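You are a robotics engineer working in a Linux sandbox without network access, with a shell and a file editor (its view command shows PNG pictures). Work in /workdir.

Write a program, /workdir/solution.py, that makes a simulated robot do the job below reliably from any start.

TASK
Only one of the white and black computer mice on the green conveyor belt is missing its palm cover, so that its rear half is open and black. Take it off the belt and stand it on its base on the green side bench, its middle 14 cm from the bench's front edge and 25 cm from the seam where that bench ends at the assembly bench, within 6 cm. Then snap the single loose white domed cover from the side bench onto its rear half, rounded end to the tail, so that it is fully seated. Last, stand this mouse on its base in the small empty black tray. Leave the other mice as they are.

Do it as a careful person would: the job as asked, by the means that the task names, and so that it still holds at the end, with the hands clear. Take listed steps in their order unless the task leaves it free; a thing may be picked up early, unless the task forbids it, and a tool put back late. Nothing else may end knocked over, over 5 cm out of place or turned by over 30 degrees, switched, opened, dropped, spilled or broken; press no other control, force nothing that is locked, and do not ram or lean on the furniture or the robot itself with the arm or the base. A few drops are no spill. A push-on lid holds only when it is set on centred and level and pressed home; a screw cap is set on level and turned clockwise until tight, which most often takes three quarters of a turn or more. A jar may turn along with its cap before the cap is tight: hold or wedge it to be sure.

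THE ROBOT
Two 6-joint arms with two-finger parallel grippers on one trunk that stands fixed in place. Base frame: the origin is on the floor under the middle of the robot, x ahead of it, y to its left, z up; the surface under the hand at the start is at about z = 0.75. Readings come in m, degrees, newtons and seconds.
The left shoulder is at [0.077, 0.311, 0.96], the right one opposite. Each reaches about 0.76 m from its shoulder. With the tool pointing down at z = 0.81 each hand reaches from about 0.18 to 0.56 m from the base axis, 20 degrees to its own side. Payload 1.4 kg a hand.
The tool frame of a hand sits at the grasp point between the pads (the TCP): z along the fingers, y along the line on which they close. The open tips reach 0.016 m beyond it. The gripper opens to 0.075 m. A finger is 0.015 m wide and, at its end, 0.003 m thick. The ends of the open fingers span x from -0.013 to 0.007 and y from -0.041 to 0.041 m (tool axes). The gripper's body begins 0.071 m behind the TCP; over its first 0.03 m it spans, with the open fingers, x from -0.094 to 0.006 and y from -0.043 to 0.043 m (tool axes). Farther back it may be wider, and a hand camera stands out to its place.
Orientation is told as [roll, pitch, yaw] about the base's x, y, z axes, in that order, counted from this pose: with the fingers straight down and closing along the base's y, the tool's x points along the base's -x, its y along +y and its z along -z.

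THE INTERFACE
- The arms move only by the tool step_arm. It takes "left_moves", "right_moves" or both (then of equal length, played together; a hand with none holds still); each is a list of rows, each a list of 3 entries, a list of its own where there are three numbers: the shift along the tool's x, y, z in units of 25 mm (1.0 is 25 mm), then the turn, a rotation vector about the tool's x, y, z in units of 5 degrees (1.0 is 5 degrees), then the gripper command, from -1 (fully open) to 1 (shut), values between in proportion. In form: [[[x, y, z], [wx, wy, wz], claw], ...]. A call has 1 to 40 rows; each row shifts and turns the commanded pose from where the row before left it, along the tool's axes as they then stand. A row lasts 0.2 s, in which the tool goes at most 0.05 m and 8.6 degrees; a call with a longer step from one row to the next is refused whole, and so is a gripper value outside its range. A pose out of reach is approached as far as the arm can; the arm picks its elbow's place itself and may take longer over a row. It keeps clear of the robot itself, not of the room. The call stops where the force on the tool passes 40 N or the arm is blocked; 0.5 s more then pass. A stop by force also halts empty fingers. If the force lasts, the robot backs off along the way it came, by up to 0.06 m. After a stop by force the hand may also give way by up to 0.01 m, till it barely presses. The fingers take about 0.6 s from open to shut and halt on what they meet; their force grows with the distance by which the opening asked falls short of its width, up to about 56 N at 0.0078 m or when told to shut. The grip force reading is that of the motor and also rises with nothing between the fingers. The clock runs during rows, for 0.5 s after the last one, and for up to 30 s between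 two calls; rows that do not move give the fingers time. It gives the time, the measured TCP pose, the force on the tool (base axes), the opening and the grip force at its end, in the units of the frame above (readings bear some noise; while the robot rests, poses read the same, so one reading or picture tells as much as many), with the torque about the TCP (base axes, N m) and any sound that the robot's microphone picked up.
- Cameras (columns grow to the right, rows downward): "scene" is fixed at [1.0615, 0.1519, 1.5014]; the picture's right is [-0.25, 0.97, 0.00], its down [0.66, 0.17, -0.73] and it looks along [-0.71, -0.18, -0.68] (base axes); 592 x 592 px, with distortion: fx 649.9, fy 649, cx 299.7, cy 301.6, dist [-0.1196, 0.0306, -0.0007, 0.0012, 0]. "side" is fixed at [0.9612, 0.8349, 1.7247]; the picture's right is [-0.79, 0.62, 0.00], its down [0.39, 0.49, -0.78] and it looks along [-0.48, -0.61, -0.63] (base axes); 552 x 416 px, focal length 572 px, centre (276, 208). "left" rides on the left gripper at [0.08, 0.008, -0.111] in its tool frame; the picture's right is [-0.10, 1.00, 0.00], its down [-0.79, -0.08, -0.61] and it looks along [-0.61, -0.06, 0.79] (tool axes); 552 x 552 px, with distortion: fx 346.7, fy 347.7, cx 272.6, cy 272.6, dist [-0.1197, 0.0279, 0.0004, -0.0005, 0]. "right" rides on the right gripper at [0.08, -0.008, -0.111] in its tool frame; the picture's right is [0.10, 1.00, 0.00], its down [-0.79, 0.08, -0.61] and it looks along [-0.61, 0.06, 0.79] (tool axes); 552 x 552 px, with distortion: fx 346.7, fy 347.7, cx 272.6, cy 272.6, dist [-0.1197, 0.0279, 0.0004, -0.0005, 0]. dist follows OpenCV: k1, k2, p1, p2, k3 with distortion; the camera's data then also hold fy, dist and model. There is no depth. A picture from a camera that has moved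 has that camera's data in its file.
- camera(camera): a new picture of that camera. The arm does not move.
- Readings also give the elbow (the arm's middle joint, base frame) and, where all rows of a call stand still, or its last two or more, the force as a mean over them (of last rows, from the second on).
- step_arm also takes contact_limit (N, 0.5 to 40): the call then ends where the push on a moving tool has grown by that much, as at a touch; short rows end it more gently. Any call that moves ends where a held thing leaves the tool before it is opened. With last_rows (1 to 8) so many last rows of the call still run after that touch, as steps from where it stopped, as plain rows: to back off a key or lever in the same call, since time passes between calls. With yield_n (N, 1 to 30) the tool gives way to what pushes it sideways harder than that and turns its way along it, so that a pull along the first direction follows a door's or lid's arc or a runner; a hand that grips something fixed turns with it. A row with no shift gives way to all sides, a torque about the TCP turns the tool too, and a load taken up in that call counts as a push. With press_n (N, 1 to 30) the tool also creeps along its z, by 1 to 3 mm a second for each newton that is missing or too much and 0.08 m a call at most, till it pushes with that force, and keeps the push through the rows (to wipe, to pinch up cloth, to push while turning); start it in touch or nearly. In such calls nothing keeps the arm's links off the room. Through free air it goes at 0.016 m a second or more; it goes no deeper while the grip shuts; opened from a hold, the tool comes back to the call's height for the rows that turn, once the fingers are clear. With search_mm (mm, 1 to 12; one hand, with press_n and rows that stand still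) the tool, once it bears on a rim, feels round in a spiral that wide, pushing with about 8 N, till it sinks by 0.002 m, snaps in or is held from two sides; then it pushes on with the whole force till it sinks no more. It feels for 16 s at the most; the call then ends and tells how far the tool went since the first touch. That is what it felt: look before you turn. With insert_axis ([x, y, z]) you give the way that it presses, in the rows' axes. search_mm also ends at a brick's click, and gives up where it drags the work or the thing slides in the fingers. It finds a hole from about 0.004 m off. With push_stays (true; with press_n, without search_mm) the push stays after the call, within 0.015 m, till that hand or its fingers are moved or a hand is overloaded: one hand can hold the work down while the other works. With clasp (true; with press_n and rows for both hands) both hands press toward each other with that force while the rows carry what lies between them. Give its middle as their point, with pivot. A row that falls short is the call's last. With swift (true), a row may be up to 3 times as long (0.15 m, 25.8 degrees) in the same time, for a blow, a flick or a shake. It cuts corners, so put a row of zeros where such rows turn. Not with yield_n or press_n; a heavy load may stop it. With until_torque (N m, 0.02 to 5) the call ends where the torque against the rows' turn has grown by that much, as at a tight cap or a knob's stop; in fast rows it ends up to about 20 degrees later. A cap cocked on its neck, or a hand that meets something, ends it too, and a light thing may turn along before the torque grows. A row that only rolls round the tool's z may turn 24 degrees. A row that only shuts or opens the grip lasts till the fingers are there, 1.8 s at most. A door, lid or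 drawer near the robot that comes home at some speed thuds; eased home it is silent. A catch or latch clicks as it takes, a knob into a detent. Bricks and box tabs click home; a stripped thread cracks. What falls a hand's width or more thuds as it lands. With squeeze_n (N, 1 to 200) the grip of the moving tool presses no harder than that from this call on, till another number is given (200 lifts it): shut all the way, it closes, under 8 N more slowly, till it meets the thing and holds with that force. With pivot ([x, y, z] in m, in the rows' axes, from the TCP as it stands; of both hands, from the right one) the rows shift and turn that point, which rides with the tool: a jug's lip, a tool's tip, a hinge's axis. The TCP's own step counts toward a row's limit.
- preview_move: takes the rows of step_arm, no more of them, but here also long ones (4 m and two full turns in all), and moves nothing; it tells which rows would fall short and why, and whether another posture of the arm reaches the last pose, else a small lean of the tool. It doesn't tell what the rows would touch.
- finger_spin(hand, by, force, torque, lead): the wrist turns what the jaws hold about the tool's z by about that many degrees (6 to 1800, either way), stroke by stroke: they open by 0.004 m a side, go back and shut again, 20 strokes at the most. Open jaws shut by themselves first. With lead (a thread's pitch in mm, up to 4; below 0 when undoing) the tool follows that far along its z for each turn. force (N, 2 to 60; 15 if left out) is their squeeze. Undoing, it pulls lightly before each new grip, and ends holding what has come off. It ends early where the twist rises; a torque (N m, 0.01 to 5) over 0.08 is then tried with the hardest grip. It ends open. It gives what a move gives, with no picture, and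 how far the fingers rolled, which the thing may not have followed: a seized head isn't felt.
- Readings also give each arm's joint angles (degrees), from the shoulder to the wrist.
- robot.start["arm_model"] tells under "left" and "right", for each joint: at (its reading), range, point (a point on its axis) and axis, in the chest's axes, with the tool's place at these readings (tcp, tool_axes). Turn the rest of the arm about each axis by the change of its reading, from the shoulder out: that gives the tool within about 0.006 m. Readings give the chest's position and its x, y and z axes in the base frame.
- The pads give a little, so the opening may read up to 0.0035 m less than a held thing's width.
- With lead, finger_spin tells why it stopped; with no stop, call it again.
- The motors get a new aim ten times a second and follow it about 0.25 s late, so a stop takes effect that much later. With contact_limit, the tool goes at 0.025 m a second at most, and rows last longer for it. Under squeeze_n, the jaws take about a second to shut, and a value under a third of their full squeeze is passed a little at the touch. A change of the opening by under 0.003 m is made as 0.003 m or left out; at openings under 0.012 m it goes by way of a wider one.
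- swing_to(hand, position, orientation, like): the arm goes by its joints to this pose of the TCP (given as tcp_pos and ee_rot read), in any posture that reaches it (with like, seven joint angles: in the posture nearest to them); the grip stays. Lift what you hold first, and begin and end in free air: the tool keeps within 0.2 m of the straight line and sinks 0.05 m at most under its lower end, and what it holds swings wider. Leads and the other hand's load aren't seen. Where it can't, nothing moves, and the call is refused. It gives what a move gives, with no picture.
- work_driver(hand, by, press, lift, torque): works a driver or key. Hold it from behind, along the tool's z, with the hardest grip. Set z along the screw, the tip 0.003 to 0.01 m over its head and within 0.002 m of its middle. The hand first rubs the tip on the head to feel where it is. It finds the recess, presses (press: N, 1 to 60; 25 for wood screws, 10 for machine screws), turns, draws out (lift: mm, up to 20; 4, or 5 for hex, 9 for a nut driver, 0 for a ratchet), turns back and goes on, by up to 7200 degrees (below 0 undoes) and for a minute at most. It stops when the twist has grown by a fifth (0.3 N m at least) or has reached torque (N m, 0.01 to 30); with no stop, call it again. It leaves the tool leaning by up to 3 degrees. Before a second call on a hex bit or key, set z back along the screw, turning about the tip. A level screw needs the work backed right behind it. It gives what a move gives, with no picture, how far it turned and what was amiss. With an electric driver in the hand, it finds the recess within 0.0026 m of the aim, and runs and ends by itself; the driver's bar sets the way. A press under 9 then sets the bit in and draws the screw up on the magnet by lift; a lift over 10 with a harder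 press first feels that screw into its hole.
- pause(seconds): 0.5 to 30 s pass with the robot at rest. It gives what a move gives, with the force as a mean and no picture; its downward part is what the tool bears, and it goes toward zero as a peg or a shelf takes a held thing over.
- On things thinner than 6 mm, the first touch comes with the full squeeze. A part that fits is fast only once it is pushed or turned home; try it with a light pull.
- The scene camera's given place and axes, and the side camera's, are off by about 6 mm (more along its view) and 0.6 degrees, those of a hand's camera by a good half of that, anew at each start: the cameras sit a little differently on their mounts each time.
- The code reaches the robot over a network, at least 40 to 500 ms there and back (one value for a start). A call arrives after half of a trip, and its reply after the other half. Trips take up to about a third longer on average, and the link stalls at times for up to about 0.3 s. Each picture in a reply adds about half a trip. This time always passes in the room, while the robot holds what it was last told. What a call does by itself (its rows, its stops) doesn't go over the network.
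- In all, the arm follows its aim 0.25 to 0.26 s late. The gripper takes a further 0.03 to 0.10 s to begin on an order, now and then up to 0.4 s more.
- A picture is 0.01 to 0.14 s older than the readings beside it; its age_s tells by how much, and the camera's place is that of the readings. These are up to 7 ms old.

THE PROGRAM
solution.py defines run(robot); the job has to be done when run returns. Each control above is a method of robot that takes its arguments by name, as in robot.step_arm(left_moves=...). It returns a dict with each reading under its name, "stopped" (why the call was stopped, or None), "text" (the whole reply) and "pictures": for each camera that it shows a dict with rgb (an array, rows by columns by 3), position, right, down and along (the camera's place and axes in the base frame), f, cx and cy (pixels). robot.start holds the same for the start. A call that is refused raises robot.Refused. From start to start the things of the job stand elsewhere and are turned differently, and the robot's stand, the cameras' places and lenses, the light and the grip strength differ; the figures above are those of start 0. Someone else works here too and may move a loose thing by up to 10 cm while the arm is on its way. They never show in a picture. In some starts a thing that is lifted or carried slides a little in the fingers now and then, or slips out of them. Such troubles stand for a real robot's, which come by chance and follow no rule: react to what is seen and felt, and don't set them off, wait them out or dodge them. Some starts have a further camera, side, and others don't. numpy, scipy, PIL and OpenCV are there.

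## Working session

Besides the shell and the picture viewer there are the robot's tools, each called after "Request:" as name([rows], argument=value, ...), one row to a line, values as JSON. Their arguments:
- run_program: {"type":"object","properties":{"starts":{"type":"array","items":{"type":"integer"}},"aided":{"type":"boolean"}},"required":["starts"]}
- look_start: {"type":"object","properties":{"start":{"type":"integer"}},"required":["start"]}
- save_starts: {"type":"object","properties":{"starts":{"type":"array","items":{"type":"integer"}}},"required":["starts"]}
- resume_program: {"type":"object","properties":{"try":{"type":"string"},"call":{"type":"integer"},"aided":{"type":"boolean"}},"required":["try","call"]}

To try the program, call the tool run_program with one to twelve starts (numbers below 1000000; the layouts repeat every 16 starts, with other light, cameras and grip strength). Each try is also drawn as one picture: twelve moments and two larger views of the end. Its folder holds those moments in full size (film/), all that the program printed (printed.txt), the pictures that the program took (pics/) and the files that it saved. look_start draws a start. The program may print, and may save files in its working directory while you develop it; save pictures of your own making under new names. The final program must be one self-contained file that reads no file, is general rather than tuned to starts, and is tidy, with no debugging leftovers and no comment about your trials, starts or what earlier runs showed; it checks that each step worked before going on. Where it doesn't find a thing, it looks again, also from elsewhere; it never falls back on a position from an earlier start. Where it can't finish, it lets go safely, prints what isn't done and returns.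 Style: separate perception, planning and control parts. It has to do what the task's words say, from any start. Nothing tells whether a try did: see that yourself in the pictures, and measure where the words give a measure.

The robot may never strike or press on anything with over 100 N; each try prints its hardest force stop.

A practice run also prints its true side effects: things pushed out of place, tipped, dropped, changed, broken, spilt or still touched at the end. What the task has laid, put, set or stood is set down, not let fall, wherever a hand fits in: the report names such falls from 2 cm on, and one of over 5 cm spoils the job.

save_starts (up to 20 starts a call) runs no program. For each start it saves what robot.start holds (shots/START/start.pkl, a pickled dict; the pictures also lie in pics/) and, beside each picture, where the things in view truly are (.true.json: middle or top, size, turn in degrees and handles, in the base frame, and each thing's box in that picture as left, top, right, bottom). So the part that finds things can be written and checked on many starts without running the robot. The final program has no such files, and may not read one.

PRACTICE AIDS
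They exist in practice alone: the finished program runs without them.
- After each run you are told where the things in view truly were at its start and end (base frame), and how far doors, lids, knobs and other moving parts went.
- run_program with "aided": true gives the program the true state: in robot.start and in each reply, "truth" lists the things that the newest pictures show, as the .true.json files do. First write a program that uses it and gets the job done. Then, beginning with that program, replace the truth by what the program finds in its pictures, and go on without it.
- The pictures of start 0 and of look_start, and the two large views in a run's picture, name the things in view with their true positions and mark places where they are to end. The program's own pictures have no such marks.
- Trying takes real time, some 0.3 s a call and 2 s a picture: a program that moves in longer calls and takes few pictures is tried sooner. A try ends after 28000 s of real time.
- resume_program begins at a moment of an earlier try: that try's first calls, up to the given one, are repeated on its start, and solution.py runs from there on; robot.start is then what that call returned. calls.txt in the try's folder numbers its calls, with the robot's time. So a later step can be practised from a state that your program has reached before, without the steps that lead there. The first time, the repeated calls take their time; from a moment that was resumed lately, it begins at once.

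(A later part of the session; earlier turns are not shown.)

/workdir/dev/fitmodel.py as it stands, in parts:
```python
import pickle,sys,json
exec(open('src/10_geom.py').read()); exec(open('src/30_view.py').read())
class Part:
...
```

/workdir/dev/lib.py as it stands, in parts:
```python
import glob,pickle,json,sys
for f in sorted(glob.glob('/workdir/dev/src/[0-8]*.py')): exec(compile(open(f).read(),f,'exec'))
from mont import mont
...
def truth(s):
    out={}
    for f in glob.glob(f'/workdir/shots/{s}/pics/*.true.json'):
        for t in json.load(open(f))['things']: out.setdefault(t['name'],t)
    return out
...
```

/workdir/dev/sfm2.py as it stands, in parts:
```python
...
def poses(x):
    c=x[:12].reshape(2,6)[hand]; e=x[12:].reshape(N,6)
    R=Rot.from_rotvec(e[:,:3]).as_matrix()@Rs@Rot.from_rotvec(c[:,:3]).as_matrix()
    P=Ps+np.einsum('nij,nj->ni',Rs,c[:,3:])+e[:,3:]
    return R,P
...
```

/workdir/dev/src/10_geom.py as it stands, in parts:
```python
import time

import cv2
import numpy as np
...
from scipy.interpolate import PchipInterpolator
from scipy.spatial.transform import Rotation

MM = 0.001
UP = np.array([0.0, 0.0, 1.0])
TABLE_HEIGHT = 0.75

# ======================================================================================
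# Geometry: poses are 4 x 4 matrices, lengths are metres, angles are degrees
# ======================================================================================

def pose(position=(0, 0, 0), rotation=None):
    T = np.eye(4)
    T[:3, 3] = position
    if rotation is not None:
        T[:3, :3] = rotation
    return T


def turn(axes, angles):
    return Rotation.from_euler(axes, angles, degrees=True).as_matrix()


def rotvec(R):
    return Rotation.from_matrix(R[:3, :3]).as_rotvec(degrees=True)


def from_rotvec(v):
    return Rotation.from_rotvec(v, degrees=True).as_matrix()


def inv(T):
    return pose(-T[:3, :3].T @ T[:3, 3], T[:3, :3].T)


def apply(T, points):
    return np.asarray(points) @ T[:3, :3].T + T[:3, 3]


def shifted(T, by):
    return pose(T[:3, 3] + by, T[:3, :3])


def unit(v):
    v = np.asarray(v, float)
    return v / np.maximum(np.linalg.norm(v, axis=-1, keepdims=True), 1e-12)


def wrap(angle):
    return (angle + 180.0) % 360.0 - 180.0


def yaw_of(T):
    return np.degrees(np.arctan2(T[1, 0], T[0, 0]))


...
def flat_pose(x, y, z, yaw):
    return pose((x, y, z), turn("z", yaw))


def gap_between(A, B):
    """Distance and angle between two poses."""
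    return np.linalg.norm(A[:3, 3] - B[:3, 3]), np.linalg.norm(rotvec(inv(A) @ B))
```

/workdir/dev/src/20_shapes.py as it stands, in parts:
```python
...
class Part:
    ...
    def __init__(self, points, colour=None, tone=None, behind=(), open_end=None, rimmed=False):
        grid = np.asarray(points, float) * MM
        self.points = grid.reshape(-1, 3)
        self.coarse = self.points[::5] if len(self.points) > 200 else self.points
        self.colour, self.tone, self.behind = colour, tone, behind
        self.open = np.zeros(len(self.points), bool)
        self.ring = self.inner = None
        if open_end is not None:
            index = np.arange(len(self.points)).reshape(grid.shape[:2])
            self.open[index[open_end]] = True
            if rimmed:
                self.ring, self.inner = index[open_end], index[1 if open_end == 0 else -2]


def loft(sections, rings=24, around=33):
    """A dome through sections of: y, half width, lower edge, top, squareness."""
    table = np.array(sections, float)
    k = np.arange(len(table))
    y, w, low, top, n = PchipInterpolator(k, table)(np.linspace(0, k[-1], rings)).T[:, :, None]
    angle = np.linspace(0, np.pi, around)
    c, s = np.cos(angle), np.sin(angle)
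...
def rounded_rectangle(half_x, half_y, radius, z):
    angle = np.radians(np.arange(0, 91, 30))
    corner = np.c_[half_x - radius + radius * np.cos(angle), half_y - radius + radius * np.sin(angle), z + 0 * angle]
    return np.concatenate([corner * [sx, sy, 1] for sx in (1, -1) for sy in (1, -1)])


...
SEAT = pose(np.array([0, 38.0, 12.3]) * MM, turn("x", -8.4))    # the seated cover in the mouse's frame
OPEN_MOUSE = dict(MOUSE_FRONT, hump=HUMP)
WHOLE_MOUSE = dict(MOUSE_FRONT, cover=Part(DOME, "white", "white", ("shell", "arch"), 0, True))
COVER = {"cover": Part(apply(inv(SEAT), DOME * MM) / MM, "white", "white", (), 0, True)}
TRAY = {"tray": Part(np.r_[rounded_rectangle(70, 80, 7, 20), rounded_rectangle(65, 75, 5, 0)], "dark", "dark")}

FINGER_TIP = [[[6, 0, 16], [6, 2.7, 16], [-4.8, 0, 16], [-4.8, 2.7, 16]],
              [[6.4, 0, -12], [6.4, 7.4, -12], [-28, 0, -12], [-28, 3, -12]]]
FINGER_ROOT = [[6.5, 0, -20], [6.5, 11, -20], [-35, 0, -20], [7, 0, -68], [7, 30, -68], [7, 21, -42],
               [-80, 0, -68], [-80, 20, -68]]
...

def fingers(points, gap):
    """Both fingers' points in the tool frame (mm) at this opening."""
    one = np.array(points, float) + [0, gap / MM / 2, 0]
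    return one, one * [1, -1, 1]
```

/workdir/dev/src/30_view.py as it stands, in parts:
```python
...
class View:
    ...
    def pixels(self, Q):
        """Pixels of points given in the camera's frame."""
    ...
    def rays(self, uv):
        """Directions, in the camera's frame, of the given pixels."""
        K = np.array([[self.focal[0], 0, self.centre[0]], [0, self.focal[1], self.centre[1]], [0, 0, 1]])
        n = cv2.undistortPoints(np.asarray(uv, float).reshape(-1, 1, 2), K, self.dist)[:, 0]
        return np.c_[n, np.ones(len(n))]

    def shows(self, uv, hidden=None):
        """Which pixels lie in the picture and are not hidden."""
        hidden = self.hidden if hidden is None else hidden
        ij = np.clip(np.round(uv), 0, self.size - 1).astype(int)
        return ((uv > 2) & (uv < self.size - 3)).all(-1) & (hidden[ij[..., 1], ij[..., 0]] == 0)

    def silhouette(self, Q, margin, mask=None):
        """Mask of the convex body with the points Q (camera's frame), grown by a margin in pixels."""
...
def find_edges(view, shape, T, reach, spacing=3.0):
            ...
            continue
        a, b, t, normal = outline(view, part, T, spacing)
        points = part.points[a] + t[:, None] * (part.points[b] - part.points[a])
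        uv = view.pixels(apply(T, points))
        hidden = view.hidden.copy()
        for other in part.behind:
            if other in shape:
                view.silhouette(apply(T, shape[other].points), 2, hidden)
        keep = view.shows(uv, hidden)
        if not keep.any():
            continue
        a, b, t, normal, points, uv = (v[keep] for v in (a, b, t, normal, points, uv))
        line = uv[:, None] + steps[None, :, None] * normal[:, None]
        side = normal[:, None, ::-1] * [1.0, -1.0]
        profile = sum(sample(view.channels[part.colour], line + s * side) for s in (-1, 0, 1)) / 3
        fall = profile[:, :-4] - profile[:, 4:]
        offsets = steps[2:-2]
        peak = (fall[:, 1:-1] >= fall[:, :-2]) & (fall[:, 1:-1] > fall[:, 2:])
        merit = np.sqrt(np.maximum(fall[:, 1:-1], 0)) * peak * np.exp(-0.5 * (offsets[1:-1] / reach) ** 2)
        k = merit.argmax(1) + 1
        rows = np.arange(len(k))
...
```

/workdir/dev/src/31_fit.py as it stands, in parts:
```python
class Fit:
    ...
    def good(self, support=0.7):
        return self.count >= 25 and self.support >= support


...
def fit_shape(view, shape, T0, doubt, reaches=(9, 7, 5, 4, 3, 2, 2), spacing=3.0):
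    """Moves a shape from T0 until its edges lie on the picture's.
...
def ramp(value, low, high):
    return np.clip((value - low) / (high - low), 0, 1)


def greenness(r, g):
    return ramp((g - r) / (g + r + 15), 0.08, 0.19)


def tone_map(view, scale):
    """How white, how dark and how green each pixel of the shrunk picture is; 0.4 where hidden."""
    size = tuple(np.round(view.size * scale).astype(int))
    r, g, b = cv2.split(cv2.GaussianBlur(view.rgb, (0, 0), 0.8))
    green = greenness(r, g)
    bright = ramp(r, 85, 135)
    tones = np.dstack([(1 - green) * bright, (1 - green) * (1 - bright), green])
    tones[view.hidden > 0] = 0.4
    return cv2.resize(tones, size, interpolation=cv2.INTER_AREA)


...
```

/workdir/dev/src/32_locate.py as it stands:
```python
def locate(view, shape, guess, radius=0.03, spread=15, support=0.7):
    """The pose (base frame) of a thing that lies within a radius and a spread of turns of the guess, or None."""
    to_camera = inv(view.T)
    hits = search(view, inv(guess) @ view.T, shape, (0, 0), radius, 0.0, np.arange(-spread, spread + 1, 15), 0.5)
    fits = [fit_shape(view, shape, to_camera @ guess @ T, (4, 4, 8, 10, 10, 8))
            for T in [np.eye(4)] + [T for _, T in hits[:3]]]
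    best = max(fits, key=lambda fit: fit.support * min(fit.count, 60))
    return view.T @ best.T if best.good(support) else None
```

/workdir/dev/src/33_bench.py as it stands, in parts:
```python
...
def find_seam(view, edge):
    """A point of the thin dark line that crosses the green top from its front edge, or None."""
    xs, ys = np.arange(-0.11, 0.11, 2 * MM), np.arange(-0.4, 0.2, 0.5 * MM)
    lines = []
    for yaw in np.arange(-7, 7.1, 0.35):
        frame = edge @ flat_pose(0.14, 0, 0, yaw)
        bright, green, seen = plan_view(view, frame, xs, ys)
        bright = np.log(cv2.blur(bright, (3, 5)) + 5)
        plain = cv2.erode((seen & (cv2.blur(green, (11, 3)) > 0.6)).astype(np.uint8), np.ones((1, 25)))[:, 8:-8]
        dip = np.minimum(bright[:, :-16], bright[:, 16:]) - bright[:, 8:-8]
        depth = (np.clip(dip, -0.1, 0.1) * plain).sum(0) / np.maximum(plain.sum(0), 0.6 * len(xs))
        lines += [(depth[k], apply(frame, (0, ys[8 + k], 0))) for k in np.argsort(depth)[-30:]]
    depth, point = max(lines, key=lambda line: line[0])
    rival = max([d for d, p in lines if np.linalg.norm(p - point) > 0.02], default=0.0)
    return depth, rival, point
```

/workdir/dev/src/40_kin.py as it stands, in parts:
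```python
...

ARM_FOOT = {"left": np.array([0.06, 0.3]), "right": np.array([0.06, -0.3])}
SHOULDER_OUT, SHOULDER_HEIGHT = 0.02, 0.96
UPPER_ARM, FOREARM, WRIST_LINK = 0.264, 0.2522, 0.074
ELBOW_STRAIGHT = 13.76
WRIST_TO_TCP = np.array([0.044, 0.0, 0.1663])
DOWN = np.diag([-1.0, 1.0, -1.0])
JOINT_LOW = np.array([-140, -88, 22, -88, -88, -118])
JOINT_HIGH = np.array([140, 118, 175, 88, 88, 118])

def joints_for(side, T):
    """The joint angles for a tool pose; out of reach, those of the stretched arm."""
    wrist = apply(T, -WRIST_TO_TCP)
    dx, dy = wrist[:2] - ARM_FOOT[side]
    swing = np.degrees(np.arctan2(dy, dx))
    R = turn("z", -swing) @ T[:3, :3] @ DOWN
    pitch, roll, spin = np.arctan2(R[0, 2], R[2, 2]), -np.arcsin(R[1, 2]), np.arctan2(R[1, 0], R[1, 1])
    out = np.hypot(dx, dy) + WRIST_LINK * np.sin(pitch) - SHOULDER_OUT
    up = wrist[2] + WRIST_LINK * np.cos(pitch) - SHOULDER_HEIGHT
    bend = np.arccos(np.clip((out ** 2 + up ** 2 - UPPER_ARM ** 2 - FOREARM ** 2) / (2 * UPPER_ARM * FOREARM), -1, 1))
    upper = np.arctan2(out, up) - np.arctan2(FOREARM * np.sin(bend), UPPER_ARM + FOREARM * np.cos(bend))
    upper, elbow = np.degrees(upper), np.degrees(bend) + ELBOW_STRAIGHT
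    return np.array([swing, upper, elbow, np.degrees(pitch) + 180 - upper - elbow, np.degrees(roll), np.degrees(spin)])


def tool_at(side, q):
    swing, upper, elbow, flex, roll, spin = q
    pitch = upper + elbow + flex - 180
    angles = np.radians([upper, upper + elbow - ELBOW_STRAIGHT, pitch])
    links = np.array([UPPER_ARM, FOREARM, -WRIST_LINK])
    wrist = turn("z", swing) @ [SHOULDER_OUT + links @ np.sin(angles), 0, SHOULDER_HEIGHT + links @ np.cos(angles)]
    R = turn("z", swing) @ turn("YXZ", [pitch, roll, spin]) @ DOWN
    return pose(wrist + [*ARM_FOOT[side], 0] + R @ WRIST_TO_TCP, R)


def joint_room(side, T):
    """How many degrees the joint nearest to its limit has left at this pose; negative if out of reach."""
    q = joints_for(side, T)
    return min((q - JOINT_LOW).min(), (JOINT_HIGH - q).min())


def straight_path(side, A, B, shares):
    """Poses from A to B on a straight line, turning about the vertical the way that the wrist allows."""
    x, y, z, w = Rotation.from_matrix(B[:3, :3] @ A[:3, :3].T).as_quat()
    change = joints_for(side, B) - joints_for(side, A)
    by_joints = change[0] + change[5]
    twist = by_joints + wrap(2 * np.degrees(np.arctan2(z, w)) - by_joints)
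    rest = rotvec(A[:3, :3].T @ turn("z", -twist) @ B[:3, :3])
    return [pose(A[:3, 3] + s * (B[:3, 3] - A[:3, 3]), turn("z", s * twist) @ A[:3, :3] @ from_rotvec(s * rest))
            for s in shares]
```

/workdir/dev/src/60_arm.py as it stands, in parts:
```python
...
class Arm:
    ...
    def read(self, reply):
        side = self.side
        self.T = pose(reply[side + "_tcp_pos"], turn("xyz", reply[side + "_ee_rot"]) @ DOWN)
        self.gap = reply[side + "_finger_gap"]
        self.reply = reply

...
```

```bash
cd /workdir/dev; cp -r src src_v1; python - <<'E'
def sub(p, *pairs):
    p='/workdir/dev/src/'+p; s=open(p).read()
    for a,b in pairs:
        assert a in s,(p,a); s=s.replace(a,b)
    open(p,'w').write(s)
sub('10_geom.py',("import time\n\n",""),("from scipy.spatial.transform","from scipy.spatial import ConvexHull\nfrom scipy.spatial.transform"))
sub('20_shapes.py',
 ('''        self.open = np.zeros(len(self.points), bool)''','''        self.faces = ConvexHull(self.coarse).equations if tone else None
        self.open = np.zeros(len(self.points), bool)'''),
 ('''self.ring, self.inner = index[open_end], index[1 if open_end == 0 else -2]
''','''self.ring, self.inner = index[open_end], index[1 if open_end == 0 else -2]

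    def hides(self, points, eye):
        """Which points this body hides from the eye."""
        depth = points @ self.faces[:, :3].T + self.faces[:, 3]
        slope = (eye - points) @ self.faces[:, :3].T
        crossing = -depth / np.where(slope == 0, 1e-12, slope)
        return np.where(slope < 0, crossing, 0.02).max(1) < np.where(slope > 0, crossing, 1).min(1)
'''),
 ('''rounded_rectangle(65, 75, 5, 0)], "dark", "dark")}
''','''rounded_rectangle(65, 75, 5, 0)], "dark", "plain")}
TRAY_FLOOR = 4 * MM

SHAPES = {"open mouse": OPEN_MOUSE, "mouse": WHOLE_MOUSE, "cover": COVER, "tray": TRAY}
LOOKALIKES = {"open mouse": [(WHOLE_MOUSE, np.eye(4))], "mouse": [(OPEN_MOUSE, np.eye(4))],
              "cover": [(WHOLE_MOUSE, inv(SEAT))], "tray": []}
# The room that a thing takes: half width, half length, corner radius, height, wall thickness
BLOCKS = {"open mouse": (33, 63, 24, 40, 99), "mouse": (33, 63, 24, 40, 99),
          "cover": (33, 26, 12, 31, 99), "tray": (70, 80, 7, 20, 7)}
'''),
 ('''def fingers(points, gap):''','''class Thing:
    """A loose thing of some kind, and its pose T as last seen."""

    def __init__(self, kind, T=None):
        self.kind, self.T = kind, T


def fingers(points, gap):'''))
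sub('30_view.py',
 ('''        keep = view.shows(uv, hidden)
''','''        keep = view.shows(uv, hidden)
        for other in ("shell", "arch", "hump", "cover"):
            if other in shape and other != name and not (other == "shell" and name in ("slot", "speed")):
                keep &= ~shape[other].hides(points, inv(T)[:3, 3])
'''))
s=open('/workdir/dev/src/31_fit.py').read()
s=s[:s.index('def tone_map')]+'''TONES = {"white": 0, "dark": 1, "green": 2, "plain": 3}


def tone_map(view, scale):
    """How far each pixel of the shrunk picture is of each tone; 0.4 where it is hidden."""
    size = tuple(np.round(view.size * scale).astype(int))
    r, g, b = cv2.split(cv2.GaussianBlur(view.rgb, (0, 0), 0.8))
    green = greenness(r, g)
    bright = ramp(r, 85, 135)
    tones = np.dstack([(1 - green) * bright, (1 - green) * (1 - bright), green, 1 - green])
    tones[view.hidden > 0] = 0.4
    return cv2.resize(tones, size, interpolation=cv2.INTER_AREA)


def scale_for(view, distance):
    """How much to shrink the picture, so that a pixel covers 2.6 mm at this distance."""
    return min(1.0, distance / view.focal[0] / (2.6 * MM))


def regions_of(view, shape, T, scale):
    """The (tone, mask) regions that a shape at T and the green around it fill, and the pixel of their corner."""
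    parts = [(name, apply(T, p.coarse), p.tone) for name, p in shape.items() if p.tone]
    parts.sort(key=lambda part: (part[0] != "base", -np.linalg.norm(part[1].mean(0))))
    hulls = [(view.pixels(Q) + 0.5) * scale - 0.5 for _, Q, _ in parts]
    every = np.concatenate(hulls)
    corner = np.floor(every.min(0)).astype(int) - 5
    width, height = np.ceil(every.max(0)).astype(int) + 6 - corner
    if max(width, height) > 250:
        return [], corner
    label = np.zeros((height, width), np.uint8)
    for k, hull in enumerate(hulls):
        cv2.fillConvexPoly(label, cv2.convexHull(np.round((hull - corner) * 8).astype(np.int32)), k + 1, 8, 3)
    regions = [("green", (cv2.dilate(label, np.ones((7, 7))) > 0) & (label == 0)),
               ("dark", np.isin(label, [k + 1 for k, part in enumerate(parts) if part[2] == "dark"]))]
    regions += [(part[2], label == k + 1) for k, part in enumerate(parts) if part[2] != "dark"]
    return [(TONES[tone], mask) for tone, mask in regions if mask.any()], corner


def resemblance(view, shape, T):
    """From 0 to 1, how well the tones in sight match a shape whose pose in the camera's frame is T."""
    scale = scale_for(view, np.linalg.norm(T[:3, 3]))
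    tones = tone_map(view, scale)
    regions, corner = regions_of(view, shape, T, scale)
    scores = []
    for tone, mask in regions:
        uv = np.argwhere(mask)[:, ::-1] + corner
        uv = uv[view.shows((uv + 0.5) / scale - 0.5)]
        if len(uv) > 5:
            scores.append(tones[uv[:, 1], uv[:, 0], tone].mean())
    return float(np.mean(scores)) if len(scores) > 1 else 0.0


def correlate(window, regions):
    """The mean match of the regions at each shift within a window of the tone map."""
    weights = np.zeros((*regions[0][1].shape, len(TONES)), np.float32)
    for tone, mask in regions:
        weights[mask, tone] = 1 / (mask.sum() * len(regions))
    used = sorted({tone for tone, _ in regions})
    size = [fft.next_fast_len(n, True) for n in window.shape[:2]]
    spectrum = fft.rfft2(window[..., used], size, (0, 1)) * fft.rfft2(weights[..., used], size, (0, 1)).conj()
    rows, columns, _ = np.subtract(window.shape, weights.shape) + 1
    return fft.irfft2(spectrum.sum(2), size)[:rows, :columns]


def search(view, shape, guess, radius, yaws):
    """Rough poses, on the plane of the guess and within a radius of it, that resemble the shape; best first."""
    to_camera = inv(view.T) @ guess
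    camera = inv(to_camera)
    distance = np.linalg.norm(camera[:3, 3])
    scale, pad = scale_for(view, distance), 260
    tones = cv2.copyMakeBorder(tone_map(view, scale), pad, pad, pad, pad, cv2.BORDER_CONSTANT, value=(0.4,) * 4)
    needed = TONES["white" if any(p.tone == "white" for p in shape.values()) else "plain"]
    cell = float(np.clip(0.15 * distance, 0.05, 0.12))
    steps = cell * np.arange(-np.round(radius / cell), np.round(radius / cell) + 1)
    hits = []
    for spot in ((x, y, 0) for x in steps for y in steps if np.hypot(x, y) < radius + cell):
        Q = apply(to_camera, spot)
        uv = view.pixels(Q)
        if Q[2] < 0.06 or (uv < -20).any() or (uv > view.size + 20).any():
            continue
        per_metre = view.focal[0] * scale / Q[2]
        slide, near = min(int(0.7 * cell * per_metre) + 1, 60), min(int((0.7 * cell + 0.04) * per_metre), 200)
        u, v = np.round(uv * scale).astype(int) + pad
        if (tones[v - near:v + near, u - near:u + near, needed] > 0.6).sum() < 15:
            continue
        for yaw in yaws:
            regions, corner = regions_of(view, shape, to_camera @ flat_pose(*spot, yaw), scale)
            if not regions:
                continue
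            (u, v), (rows, columns) = corner + pad - slide, np.add(regions[0][1].shape, 2 * slide)
            window = tones[max(v, 0):v + rows, max(u, 0):u + columns]
            if window.shape[:2] != (rows, columns):
                continue
            _, score, _, at = cv2.minMaxLoc(correlate(window, regions))
            ray = camera[:3, :3] @ view.rays(uv + (np.array(at) - slide) / scale)[0]
            if score > 0.52 and ray[2] < -0.05:
                place = camera[:3, 3] - ray * camera[2, 3] / ray[2]
                if np.linalg.norm(place) < radius:
                    hits.append((score, guess @ flat_pose(*place, yaw)))
    best = []
    for _, T in sorted(hits, key=lambda hit: -hit[0]):
        if all(np.linalg.norm(T[:3, 3] - other[:3, 3]) > 0.035 for other in best):
            best.append(T)
    return best
'''
open('/workdir/dev/src/31_fit.py','w').write(s)
open('/workdir/dev/src/32_locate.py','w').write('''

def find_all(view, kind, guess, radius, spread=180):
    """The poses (base frame) of the things of a kind within a radius and a turn of the guess; clearest first."""
    shape, to_camera = SHAPES[kind], inv(view.T)
    spread = min(spread, 90) if kind == "tray" else spread
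    far = np.linalg.norm((to_camera @ guess)[:3, 3]) > 0.55
    settings = ((0.1, 0.1, 15, 10, 10, 0.1), (4, 3, 2, 2), 1.5) if far else ((4, 4, 8, 10, 10, 8),)
    found = []
    for T in search(view, shape, guess, radius, np.arange(-spread, spread + 1, 15))[:8]:
        fit = fit_shape(view, shape, to_camera @ T, *settings)
        own = resemblance(view, shape, fit.T) if fit.good(0.62) else 0.0
        if own > 0.7 and all(resemblance(view, other, fit.T @ at) < own - 0.06 for other, at in LOOKALIKES[kind]):
            found.append((own + fit.support, view.T @ fit.T))
    best = []
    for _, T in sorted(found, key=lambda entry: -entry[0]):
        if all(gap_between(T, other)[0] > 0.04 for other in best):
            best.append(T)
    return best


def track(view, kind, guess, support=0.55):
    """The pose (base frame) of a thing that is within some millimetres of the guess, or None."""
    T = inv(view.T) @ guess
    fits = [fit_shape(view, SHAPES[kind], T, (2, 2, 3, 4, 4, 4), (6, 4, 3, 2, 2)),
            fit_shape(view, SHAPES[kind], T, (3, 3, 6, 8, 8, 8), (20, 15, 11, 8, 6, 4, 3, 2, 2))]
    fit = fits[fits[1].support > fits[0].support + 0.03]
    return view.T @ fit.T if fit.good(support) else None


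def mask_out(view, kind, T):
    """Marks what a thing at T (base frame) covers in the picture as hidden."""
    for part in SHAPES[kind].values():
        view.silhouette(apply(inv(view.T) @ T, part.points), 3, view.hidden)
''')
sub('33_bench.py',("    return depth, rival, point\n","    return point if depth > max(0.03, 3 * rival) else None\n"))
open('/workdir/dev/src/33_bench.py','a').write('''

def find_bench(views):
    """The side bench's frame: at the corner of its front edge and its seam, x across it and y along it; or None."""
    edges = [edge for edge in map(find_front_edge, views) if edge is not None]
    if not edges:
        return None
    edge = flat_pose(*np.median([e[:3, 3] for e in edges], 0), np.median([yaw_of(e) for e in edges]))
    seams = [apply(inv(edge), point)[1] for point in (find_seam(view, edge) for view in views) if point is not None]
    return edge @ pose((0, np.median(seams), 0)) if seams else None
''')
s=open('/workdir/dev/src/40_kin.py').read()
a,b=s.index('def joints_for'),s.index('def tool_at')
s=s[:a]+'''def joints_for(side, T):
    """The joint angles for a tool pose or a stack of them; out of reach, those of the stretched arm."""
    wrist = T[..., :3, 3] - T[..., :3, :3] @ WRIST_TO_TCP
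    dx, dy = wrist[..., 0] - ARM_FOOT[side][0], wrist[..., 1] - ARM_FOOT[side][1]
    swing = np.arctan2(dy, dx)
    c, s, R = np.cos(swing)[..., None], np.sin(swing)[..., None], T[..., :3, :3] @ DOWN
    ahead, across = c * R[..., 0, :] + s * R[..., 1, :], c * R[..., 1, :] - s * R[..., 0, :]
    pitch = np.arctan2(ahead[..., 2], R[..., 2, 2])
    roll, spin = -np.arcsin(np.clip(across[..., 2], -1, 1)), np.arctan2(across[..., 0], across[..., 1])
    out = np.hypot(dx, dy) + WRIST_LINK * np.sin(pitch) - SHOULDER_OUT
    up = wrist[..., 2] + WRIST_LINK * np.cos(pitch) - SHOULDER_HEIGHT
    bend = np.arccos(np.clip((out ** 2 + up ** 2 - UPPER_ARM ** 2 - FOREARM ** 2) / (2 * UPPER_ARM * FOREARM), -1, 1))
    upper = np.arctan2(out, up) - np.arctan2(FOREARM * np.sin(bend), UPPER_ARM + FOREARM * np.cos(bend))
    elbow = bend + np.radians(ELBOW_STRAIGHT)
    return np.degrees(np.stack([swing, upper, elbow, pitch + np.pi - upper - elbow, roll, spin], -1))


'''+s[b:]
a,b=s.index('def joint_room'),s.index('def straight_path')
s=s[:a]+'''def joint_room(side, T):
    """What is left to the nearest limit at a pose: degrees of a joint or millimetres of stretch; below 0 beyond it."""
    q = joints_for(side, T)
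    stretch = (UPPER_ARM + FOREARM) * np.cos(np.radians(q[..., 2] - ELBOW_STRAIGHT) / 2)
    return np.minimum(np.minimum(q - JOINT_LOW, JOINT_HIGH - q).min(-1), (LONGEST_STRETCH - stretch) / MM)


'''+s[b:]
s=s.replace("ELBOW_STRAIGHT = 13.76\n","ELBOW_STRAIGHT, LONGEST_STRETCH = 13.76, 0.5149\n").replace('ARM_FOOT = {','SIDES = ("left", "right")\nARM_FOOT = {')
open('/workdir/dev/src/40_kin.py','w').write('\n\n'+s)
open('/workdir/dev/src/41_plan.py','w').write('''

# ======================================================================================
# Planning: where to look from, how to hold a thing, and which way to carry it
# ======================================================================================

HOVER = 50 * MM                                 # from this height the hand goes straight down to a thing
CARRY_HEIGHTS = np.array([22, 33, 43, 53]) * MM
RELAY_COST = 30.0                               # of setting a thing down on the way, to take it anew
THUMB_BUTTONS = [(y, z) for y in range(-26, 5, 3) for z in (19, 23, 27)]


def tool_rotation(heading, tilt):
    """Fingers down, leaning towards the heading; the camera is on the side away from it."""
    return turn("z", heading) @ turn("y", -tilt) @ DOWN


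def heading_of(tool):
    return np.degrees(np.arctan2(-tool[0, 1], tool[1, 1]))


def viewpoint(side, mount, place, heading, distance):
    """A tool pose from which the hand's camera sees a place beside the fingers, looking roughly along the heading."""
    options = []
    for by in range(-180, 180, 15):
        for tilt in (0, 10, 20, 30):
            R = tool_rotation(heading + by, tilt)
            ray = R @ mount[:3, :3] @ unit([0, -0.2, 1])
            T = pose(place - distance * ray - R @ mount[:3, 3], R)
            T[2, 3] = max(T[2, 3], TABLE_HEIGHT + 0.12)
            options.append((abs(by) + 1.5 * tilt + 50 * max(8 - joint_room(side, T), 0), T))
    return min(options, key=lambda option: option[0])[1]


def tips_at(y, z, heading, tilt=0):
    """The tool's pose in the mouse's frame with the fingertips at y and z (mm); heading 90 is towards the tail."""
    return pose((0, y * MM, z * MM), tool_rotation(heading, tilt)) @ pose((0, 0, -16 * MM))


def mouse_grasps():
    """(cost, tool pose) of the ways to pinch the mouse's flanks without touching its thumb buttons."""
    grasps = []
    for heading in (90, -90):
        for tilt in (0, 8, 16, 24, 30, 36, 42, 47):
            for places, cost in ((range(20, 37), 0.0), (range(-34, -47, -1), 14.0)):
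                for y in places:
                    tool = tips_at(y, 4 + 6 * np.sin(np.radians(tilt)), heading, tilt)
                    finger = apply(tool, np.r_[np.reshape(FINGER_TIP, (-1, 3)), FINGER_ROOT] * MM)[:, 1:] / MM
                    rim = cv2.convexHull(finger.astype(np.float32))
                    if max(cv2.pointPolygonTest(rim, point, True) for point in THUMB_BUTTONS) < -4:
                        grasps.append((cost + 0.006 * tilt ** 2 + (heading < 0), tool))
                        break
    return grasps


def cover_grasps():
    return [(0.4 * tilt + 20 * (heading < 0), inv(SEAT) @ tips_at(24, 18, heading, tilt))
            for heading in (90, -90) for tilt in (0, 10, 20, 30)]


def hand_balls():
    """Centres (tool frame) and radii of balls that fill the lower part of the open hand and its camera."""
    edge = [[4, 2, 13, 4], [-3, 2, 13, 4], [3, 3, 0, 4], [-14, 2, 0, 4], [3, 4, -12, 5], [-25, 2, -12, 5],
            [0, 8, -30, 8], [-40, 4, -30, 8], [0, 18, -60, 12], [-75, 12, -68, 14], [-88, -37, -76, 12]]
    one = np.array(edge, float) + [0, 37.5, 0, 0]
    balls = np.r_[one, one * [1, -1, 1, 1], [[80, 0, -111, 26]]] * MM
    return balls[:, :3], balls[:, 3]


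GRASPS = {"open mouse": mouse_grasps(), "mouse": mouse_grasps(), "cover": cover_grasps()}
HAND_POINTS, HAND_RADII = hand_balls()


def placed(poses, points):
    """The points, as carried along by each of a stack of poses."""
    return points @ np.swapaxes(poses[..., :3, :3], -1, -2) + poses[..., None, :3, 3]


def clearance(points, radii, obstacles):
    """The least distance between each set of balls and the obstacles."""
    least = np.ones(points.shape[:-2])
    for thing in obstacles:
        half_x, half_y, corner, height, wall = np.array(BLOCKS[thing.kind]) * MM
        local = apply(inv(thing.T), points)
        d = abs(local[..., :2]) - [half_x - corner, half_y - corner]
        beside = np.linalg.norm(np.maximum(d, 0), axis=-1) + np.minimum(d.max(-1), 0) - corner
        beside, above = np.maximum(beside, -beside - wall), local[..., 2] - height
        distance = np.where((beside > 0) & (above > 0), np.hypot(beside, above), np.maximum(beside, above))
        least = np.minimum(least, (distance - radii).min(-1))
    return least


def footprint(kind):
    half_x, half_y, corner = BLOCKS[kind][:3]
    return np.r_[rounded_rectangle(half_x, half_y, corner, 0), [[half_x, 0, 0], [-half_x, 0, 0]]] * MM


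def hold_costs(side, kind, poses, obstacles):
    """For each pose of a thing and each grasp, what it costs to take it or set it down there; infinite if it can't."""
    costs, grasps = map(np.array, zip(*GRASPS[kind]))
    tools = np.asarray(poses)[:, None] @ grasps
    above = tools.copy()
    above[..., 2, 3] += HOVER
    room = np.minimum(joint_room(side, tools), joint_room(side, above) + 3)
    free = clearance(placed(tools, HAND_POINTS), HAND_RADII, obstacles) / MM
    total = costs / 2 + 0.03 * np.maximum(25 - room, 0) ** 2 + 0.4 * np.maximum(15 - free, 0)
    return np.where((room > 5) & (free > 1), total, np.inf)


def link_costs(kind, starts, ends, obstacles):
    """The least cost of taking a thing from each start to each end, with either arm."""
    return np.min([(hold_costs(side, kind, starts, obstacles)[:, None] + hold_costs(side, kind, ends, obstacles)).min(2)
                   for side in SIDES], 0)


def free_spots(kind, bench, obstacles):
    """Poses on the side bench at which a thing can be set down."""
    spots = np.array([bench @ flat_pose(x, y, 0, yaw) for x in (0.10, 0.14, 0.18) for y in np.arange(0.06, 0.31, 0.04)
                      for yaw in range(0, 360, 15)])
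    return spots[clearance(placed(spots, footprint(kind)), 0, obstacles) > 0.03]


def carried_over(start, end, height):
    """The pose of a thing that rested at the start, turned like the end and held at a height over it."""
    return pose((*end[:2, 3], TABLE_HEIGHT + height), turn("z", yaw_of(end) - yaw_of(start)) @ start[:3, :3])


def carry_height(side, kind, start, end, grasp, obstacles):
    """The lowest height at which the straight way from start to end is free and within reach, or None."""
    points = np.r_[HAND_POINTS, apply(inv(grasp), footprint(kind))]
    radii = np.r_[HAND_RADII, np.zeros(len(points) - len(HAND_RADII))]
    for height in CARRY_HEIGHTS:
        path = np.array(straight_path(side, shifted(start, height * UP) @ grasp,
                                      carried_over(start, end, height) @ grasp, np.linspace(0, 1, 20)))
        if joint_room(side, path).min() < 1:
            return None
        if clearance(placed(path, points), radii, obstacles).min() > 9 * MM or height == CARRY_HEIGHTS[-1]:
            return height


class Carry:
    """One way of moving a thing: arm, tool pose on the thing, where to, how high, and whether that is a relay."""

    def __init__(self, side, grasp, end, height, relay):
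        self.side, self.grasp, self.end, self.height, self.relay = side, grasp, end, height, relay


def plan_carry(thing, ends, end_costs, bench, obstacles, sides=SIDES):
    """The best next carry that takes a thing to one of the ends, or to a spot from which it can; None if none."""
    spots = free_spots(thing.kind, bench, obstacles)
    onward = (link_costs(thing.kind, spots, ends, obstacles) + end_costs).min(1) if len(spots) else np.zeros(0)
    targets, costs = np.r_[ends, spots], np.r_[end_costs, RELAY_COST + onward]
    costs += 0.02 * abs(wrap(np.array([yaw_of(T) for T in targets]) - yaw_of(thing.T)))
    options = []
    for side in sides:
        total = hold_costs(side, thing.kind, [thing.T], obstacles) + hold_costs(side, thing.kind, targets, obstacles)
        total += costs[:, None]
        options += [(total[i, k], side, i, k) for i, k in np.argwhere(np.isfinite(total))]
    best_cost, best = np.inf, None
    for cost, side, i, k in sorted(options)[:150]:
        if cost >= best_cost:
            break
        grasp = GRASPS[thing.kind][k][1]
        height = carry_height(side, thing.kind, thing.T, targets[i], grasp, obstacles)
        if height is not None and cost + 0.15 * (height - CARRY_HEIGHTS[0]) / MM < best_cost:
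            best_cost = cost + 0.15 * (height - CARRY_HEIGHTS[0]) / MM
            best = Carry(side, grasp, targets[i], height, i >= len(ends))
    return best


def tray_ends(tray):
    """The mouse's possible poses in the tray, and their costs."""
    turns = np.arange(-45, 46, 7.5)
    ends = [tray @ flat_pose(0, 0, TRAY_FLOOR, yaw + half) for half in (0, 180) for yaw in turns]
    return np.array(ends), np.tile(0.002 * turns ** 2, 2)


def bench_ends(goal, cover, tray):
    """The mouse's possible poses at the goal; their costs tell how hard the later steps are from there."""
    ends = np.array([goal @ flat_pose(0, 0, 0, yaw) for yaw in np.arange(0, 360, 7.5)])
    seating = np.min([hold_costs(side, "cover", ends @ SEAT, []).min(1) for side in SIDES], 0)
    covering = np.minimum(link_costs("cover", [cover], ends @ SEAT, [])[0], RELAY_COST + seating)
    in_tray, tray_costs = tray_ends(tray)
    traying = np.minimum((link_costs("mouse", ends, in_tray, []) + tray_costs).min(1), RELAY_COST)
    return ends, 2 * covering + 0.5 * traying
''')
E
cat > t8.py <<'E'
from lib import *
def world(s):
    T=truth(s); bx,by=T['side bench']['top'][:2]; bench=flat_pose(bx-.14,by-.24,.75,0)
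    m=T['loose-covered mouse']; mouse=Thing('open mouse',flat_pose(*m['centre'][:2],.753,m['yaw'])); cover=Thing('cover',flat_pose(bx,by-.15,.75,-90))
    tray=Thing('tray',flat_pose(*T['black tray']['top'][:2],.75,T['black tray']['yaw']))
    others=[Thing('mouse',flat_pose(bx+.26,by+.22,.753,-104)),Thing('mouse',flat_pose(bx+.248,by-.093,.753,-105))]
    return bench,mouse,cover,tray,others
def gd(kind,g):
    tip=apply(g if kind!='cover' else SEAT@g,[0,0,.016])/MM; G=g if kind!='cover' else SEAT@g
    return 'y%d h%d t%d'%(tip[1],heading_of(G),np.degrees(np.arccos(-G[2,2])).round())
def pd(t,p): return 'NONE' if p is None else '%s %s h%d->%d z%d%s'%(p.side[0],gd(t.kind,p.grasp),wrap(yaw_of(t.T)+90),wrap(yaw_of(p.end)+90),p.height/MM,' RELAY' if p.relay else '')
if __name__=='__main__':
  print([(round(c,1),gd('mouse',g)) for c,g in GRASPS['mouse']])
  for s in range(16):
    bench,mouse,cover,tray,others=world(s); goal=bench@pose((.14,.25,0)); t0=time.time(); o=[]
    def go(t,ends,costs,obs):
        for _ in range(3):
            p=plan_carry(t,ends,costs,bench,obs); o.append(pd(t,p))
            if p is None: return False
            t.T=p.end
            if not p.relay: return True
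    if go(mouse,*bench_ends(goal,cover.T,tray.T),others+[cover,tray]):
        go(cover,np.array([mouse.T@SEAT]),np.zeros(1),others+[mouse,tray]); mouse.kind='mouse'
        go(mouse,*tray_ends(tray.T),others+[tray])
    print(s,' | '.join(o),round(time.time()-t0,1))
E
sed -i 's/^import glob,pickle,json,sys/import glob,pickle,json,sys,time/' lib.py; export OMP_NUM_THREADS=1 OPENBLAS_NUM_THREADS=1; python t8.py
```

```text
[(0.0, 'y20 h89 t0'), (0.4, 'y20 h89 t8'), (1.5, 'y21 h89 t16'), (15.5, 'y-45 h89 t16'), (3.5, 'y25 h89 t24'), (17.5, 'y-40 h89 t24'), (5.4, 'y28 h89 t30'), (19.4, 'y-38 h89 t30'), (7.8, 'y32 h89 t36'), (21.8, 'y-36 h89 t36'), (10.6, 'y36 h89 t42'), (24.6, 'y-34 h89 t42'), (27.3, 'y-34 h89 t47'), (1.0, 'y35 h-89 t0'), (15.0, 'y-37 h-89 t0'), (1.4, 'y28 h-89 t8'), (15.4, 'y-40 h-89 t8'), (2.5, 'y23 h-89 t16'), (16.5, 'y-43 h-89 t16'), (4.5, 'y20 h-89 t24'), (6.4, 'y19 h-89 t30'), (8.8, 'y20 h-89 t36'), (11.6, 'y20 h-89 t42'), (14.3, 'y20 h-89 t47')]
0 l y23 h-89 t16 h154->150 z22 | r y24 h89 t0 h0->150 z53 | r y20 h89 t0 h150->110 z33 2.5
1 l y20 h89 t8 h-63->-37 z22 | l y24 h89 t0 h0->-37 z53 | r y20 h89 t0 h-37->-79 z33 1.9
2 l y20 h-89 t24 h-150->-135 z22 | l y24 h89 t0 h0->-135 z53 | r y28 h-89 t8 h-135->-110 z33 1.9
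3 l y32 h89 t36 h-60->-45 z22 | l y24 h89 t0 h0->-45 z53 | r y20 h89 t0 h-45->41 z33 1.6
4 l y25 h89 t24 h16->14 z22 | l y24 h89 t0 h0->14 z53 | r y25 h89 t24 h14->45 z33 2.0
5 l y-38 h89 t30 h-65->-45 z22 | l y24 h89 t0 h0->-45 z53 | r y20 h89 t0 h-45->-70 z33 2.3
6 l y20 h-89 t36 h167->-127 z22 | l y24 h89 t0 h0->-127 z53 | r y23 h-89 t16 h-127->-174 z33 2.0
7 l y20 h-89 t24 h-171->150 z22 | r y24 h89 t0 h0->150 z53 | r y35 h-89 t0 h150->144 z33 1.8
8 l y-36 h89 t36 h-26->-22 z22 | l y24 h89 t0 h0->-22 z53 | r y20 h89 t0 h-22->-70 z33 2.1
9 l y28 h89 t30 h8->7 z22 | l y24 h89 t0 h0->7 z53 | r y25 h89 t24 h7->64 z33 2.0
10 l y-36 h89 t36 h-3->0 z22 | l y24 h89 t0 h0->0 z53 | l y32 h89 t36 h0->-69 z33 1.9
11 l y25 h89 t24 h-9->-45 z22 | l y24 h89 t0 h0->-45 z53 | r y20 h89 t0 h-45->-46 z33 1.7
12 l y28 h89 t30 h0->0 z22 | l y24 h89 t0 h0->0 z53 | l y20 h89 t0 h0->43 z33 1.7
13 l y-38 h89 t30 h-35->-37 z22 | l y24 h89 t0 h0->-37 z53 | r y20 h89 t0 h-37->0 z33 2.4
14 l y-34 h89 t42 h-29->-7 z22 | l y24 h89 t0 h0->-7 z53 | r y20 h89 t8 h-7->10 z33 3.0
15 l y36 h89 t42 h-40->-45 z22 | l y24 h89 t0 h0->-45 z53 | r y20 h89 t0 h-45->22 z33 2.4
```

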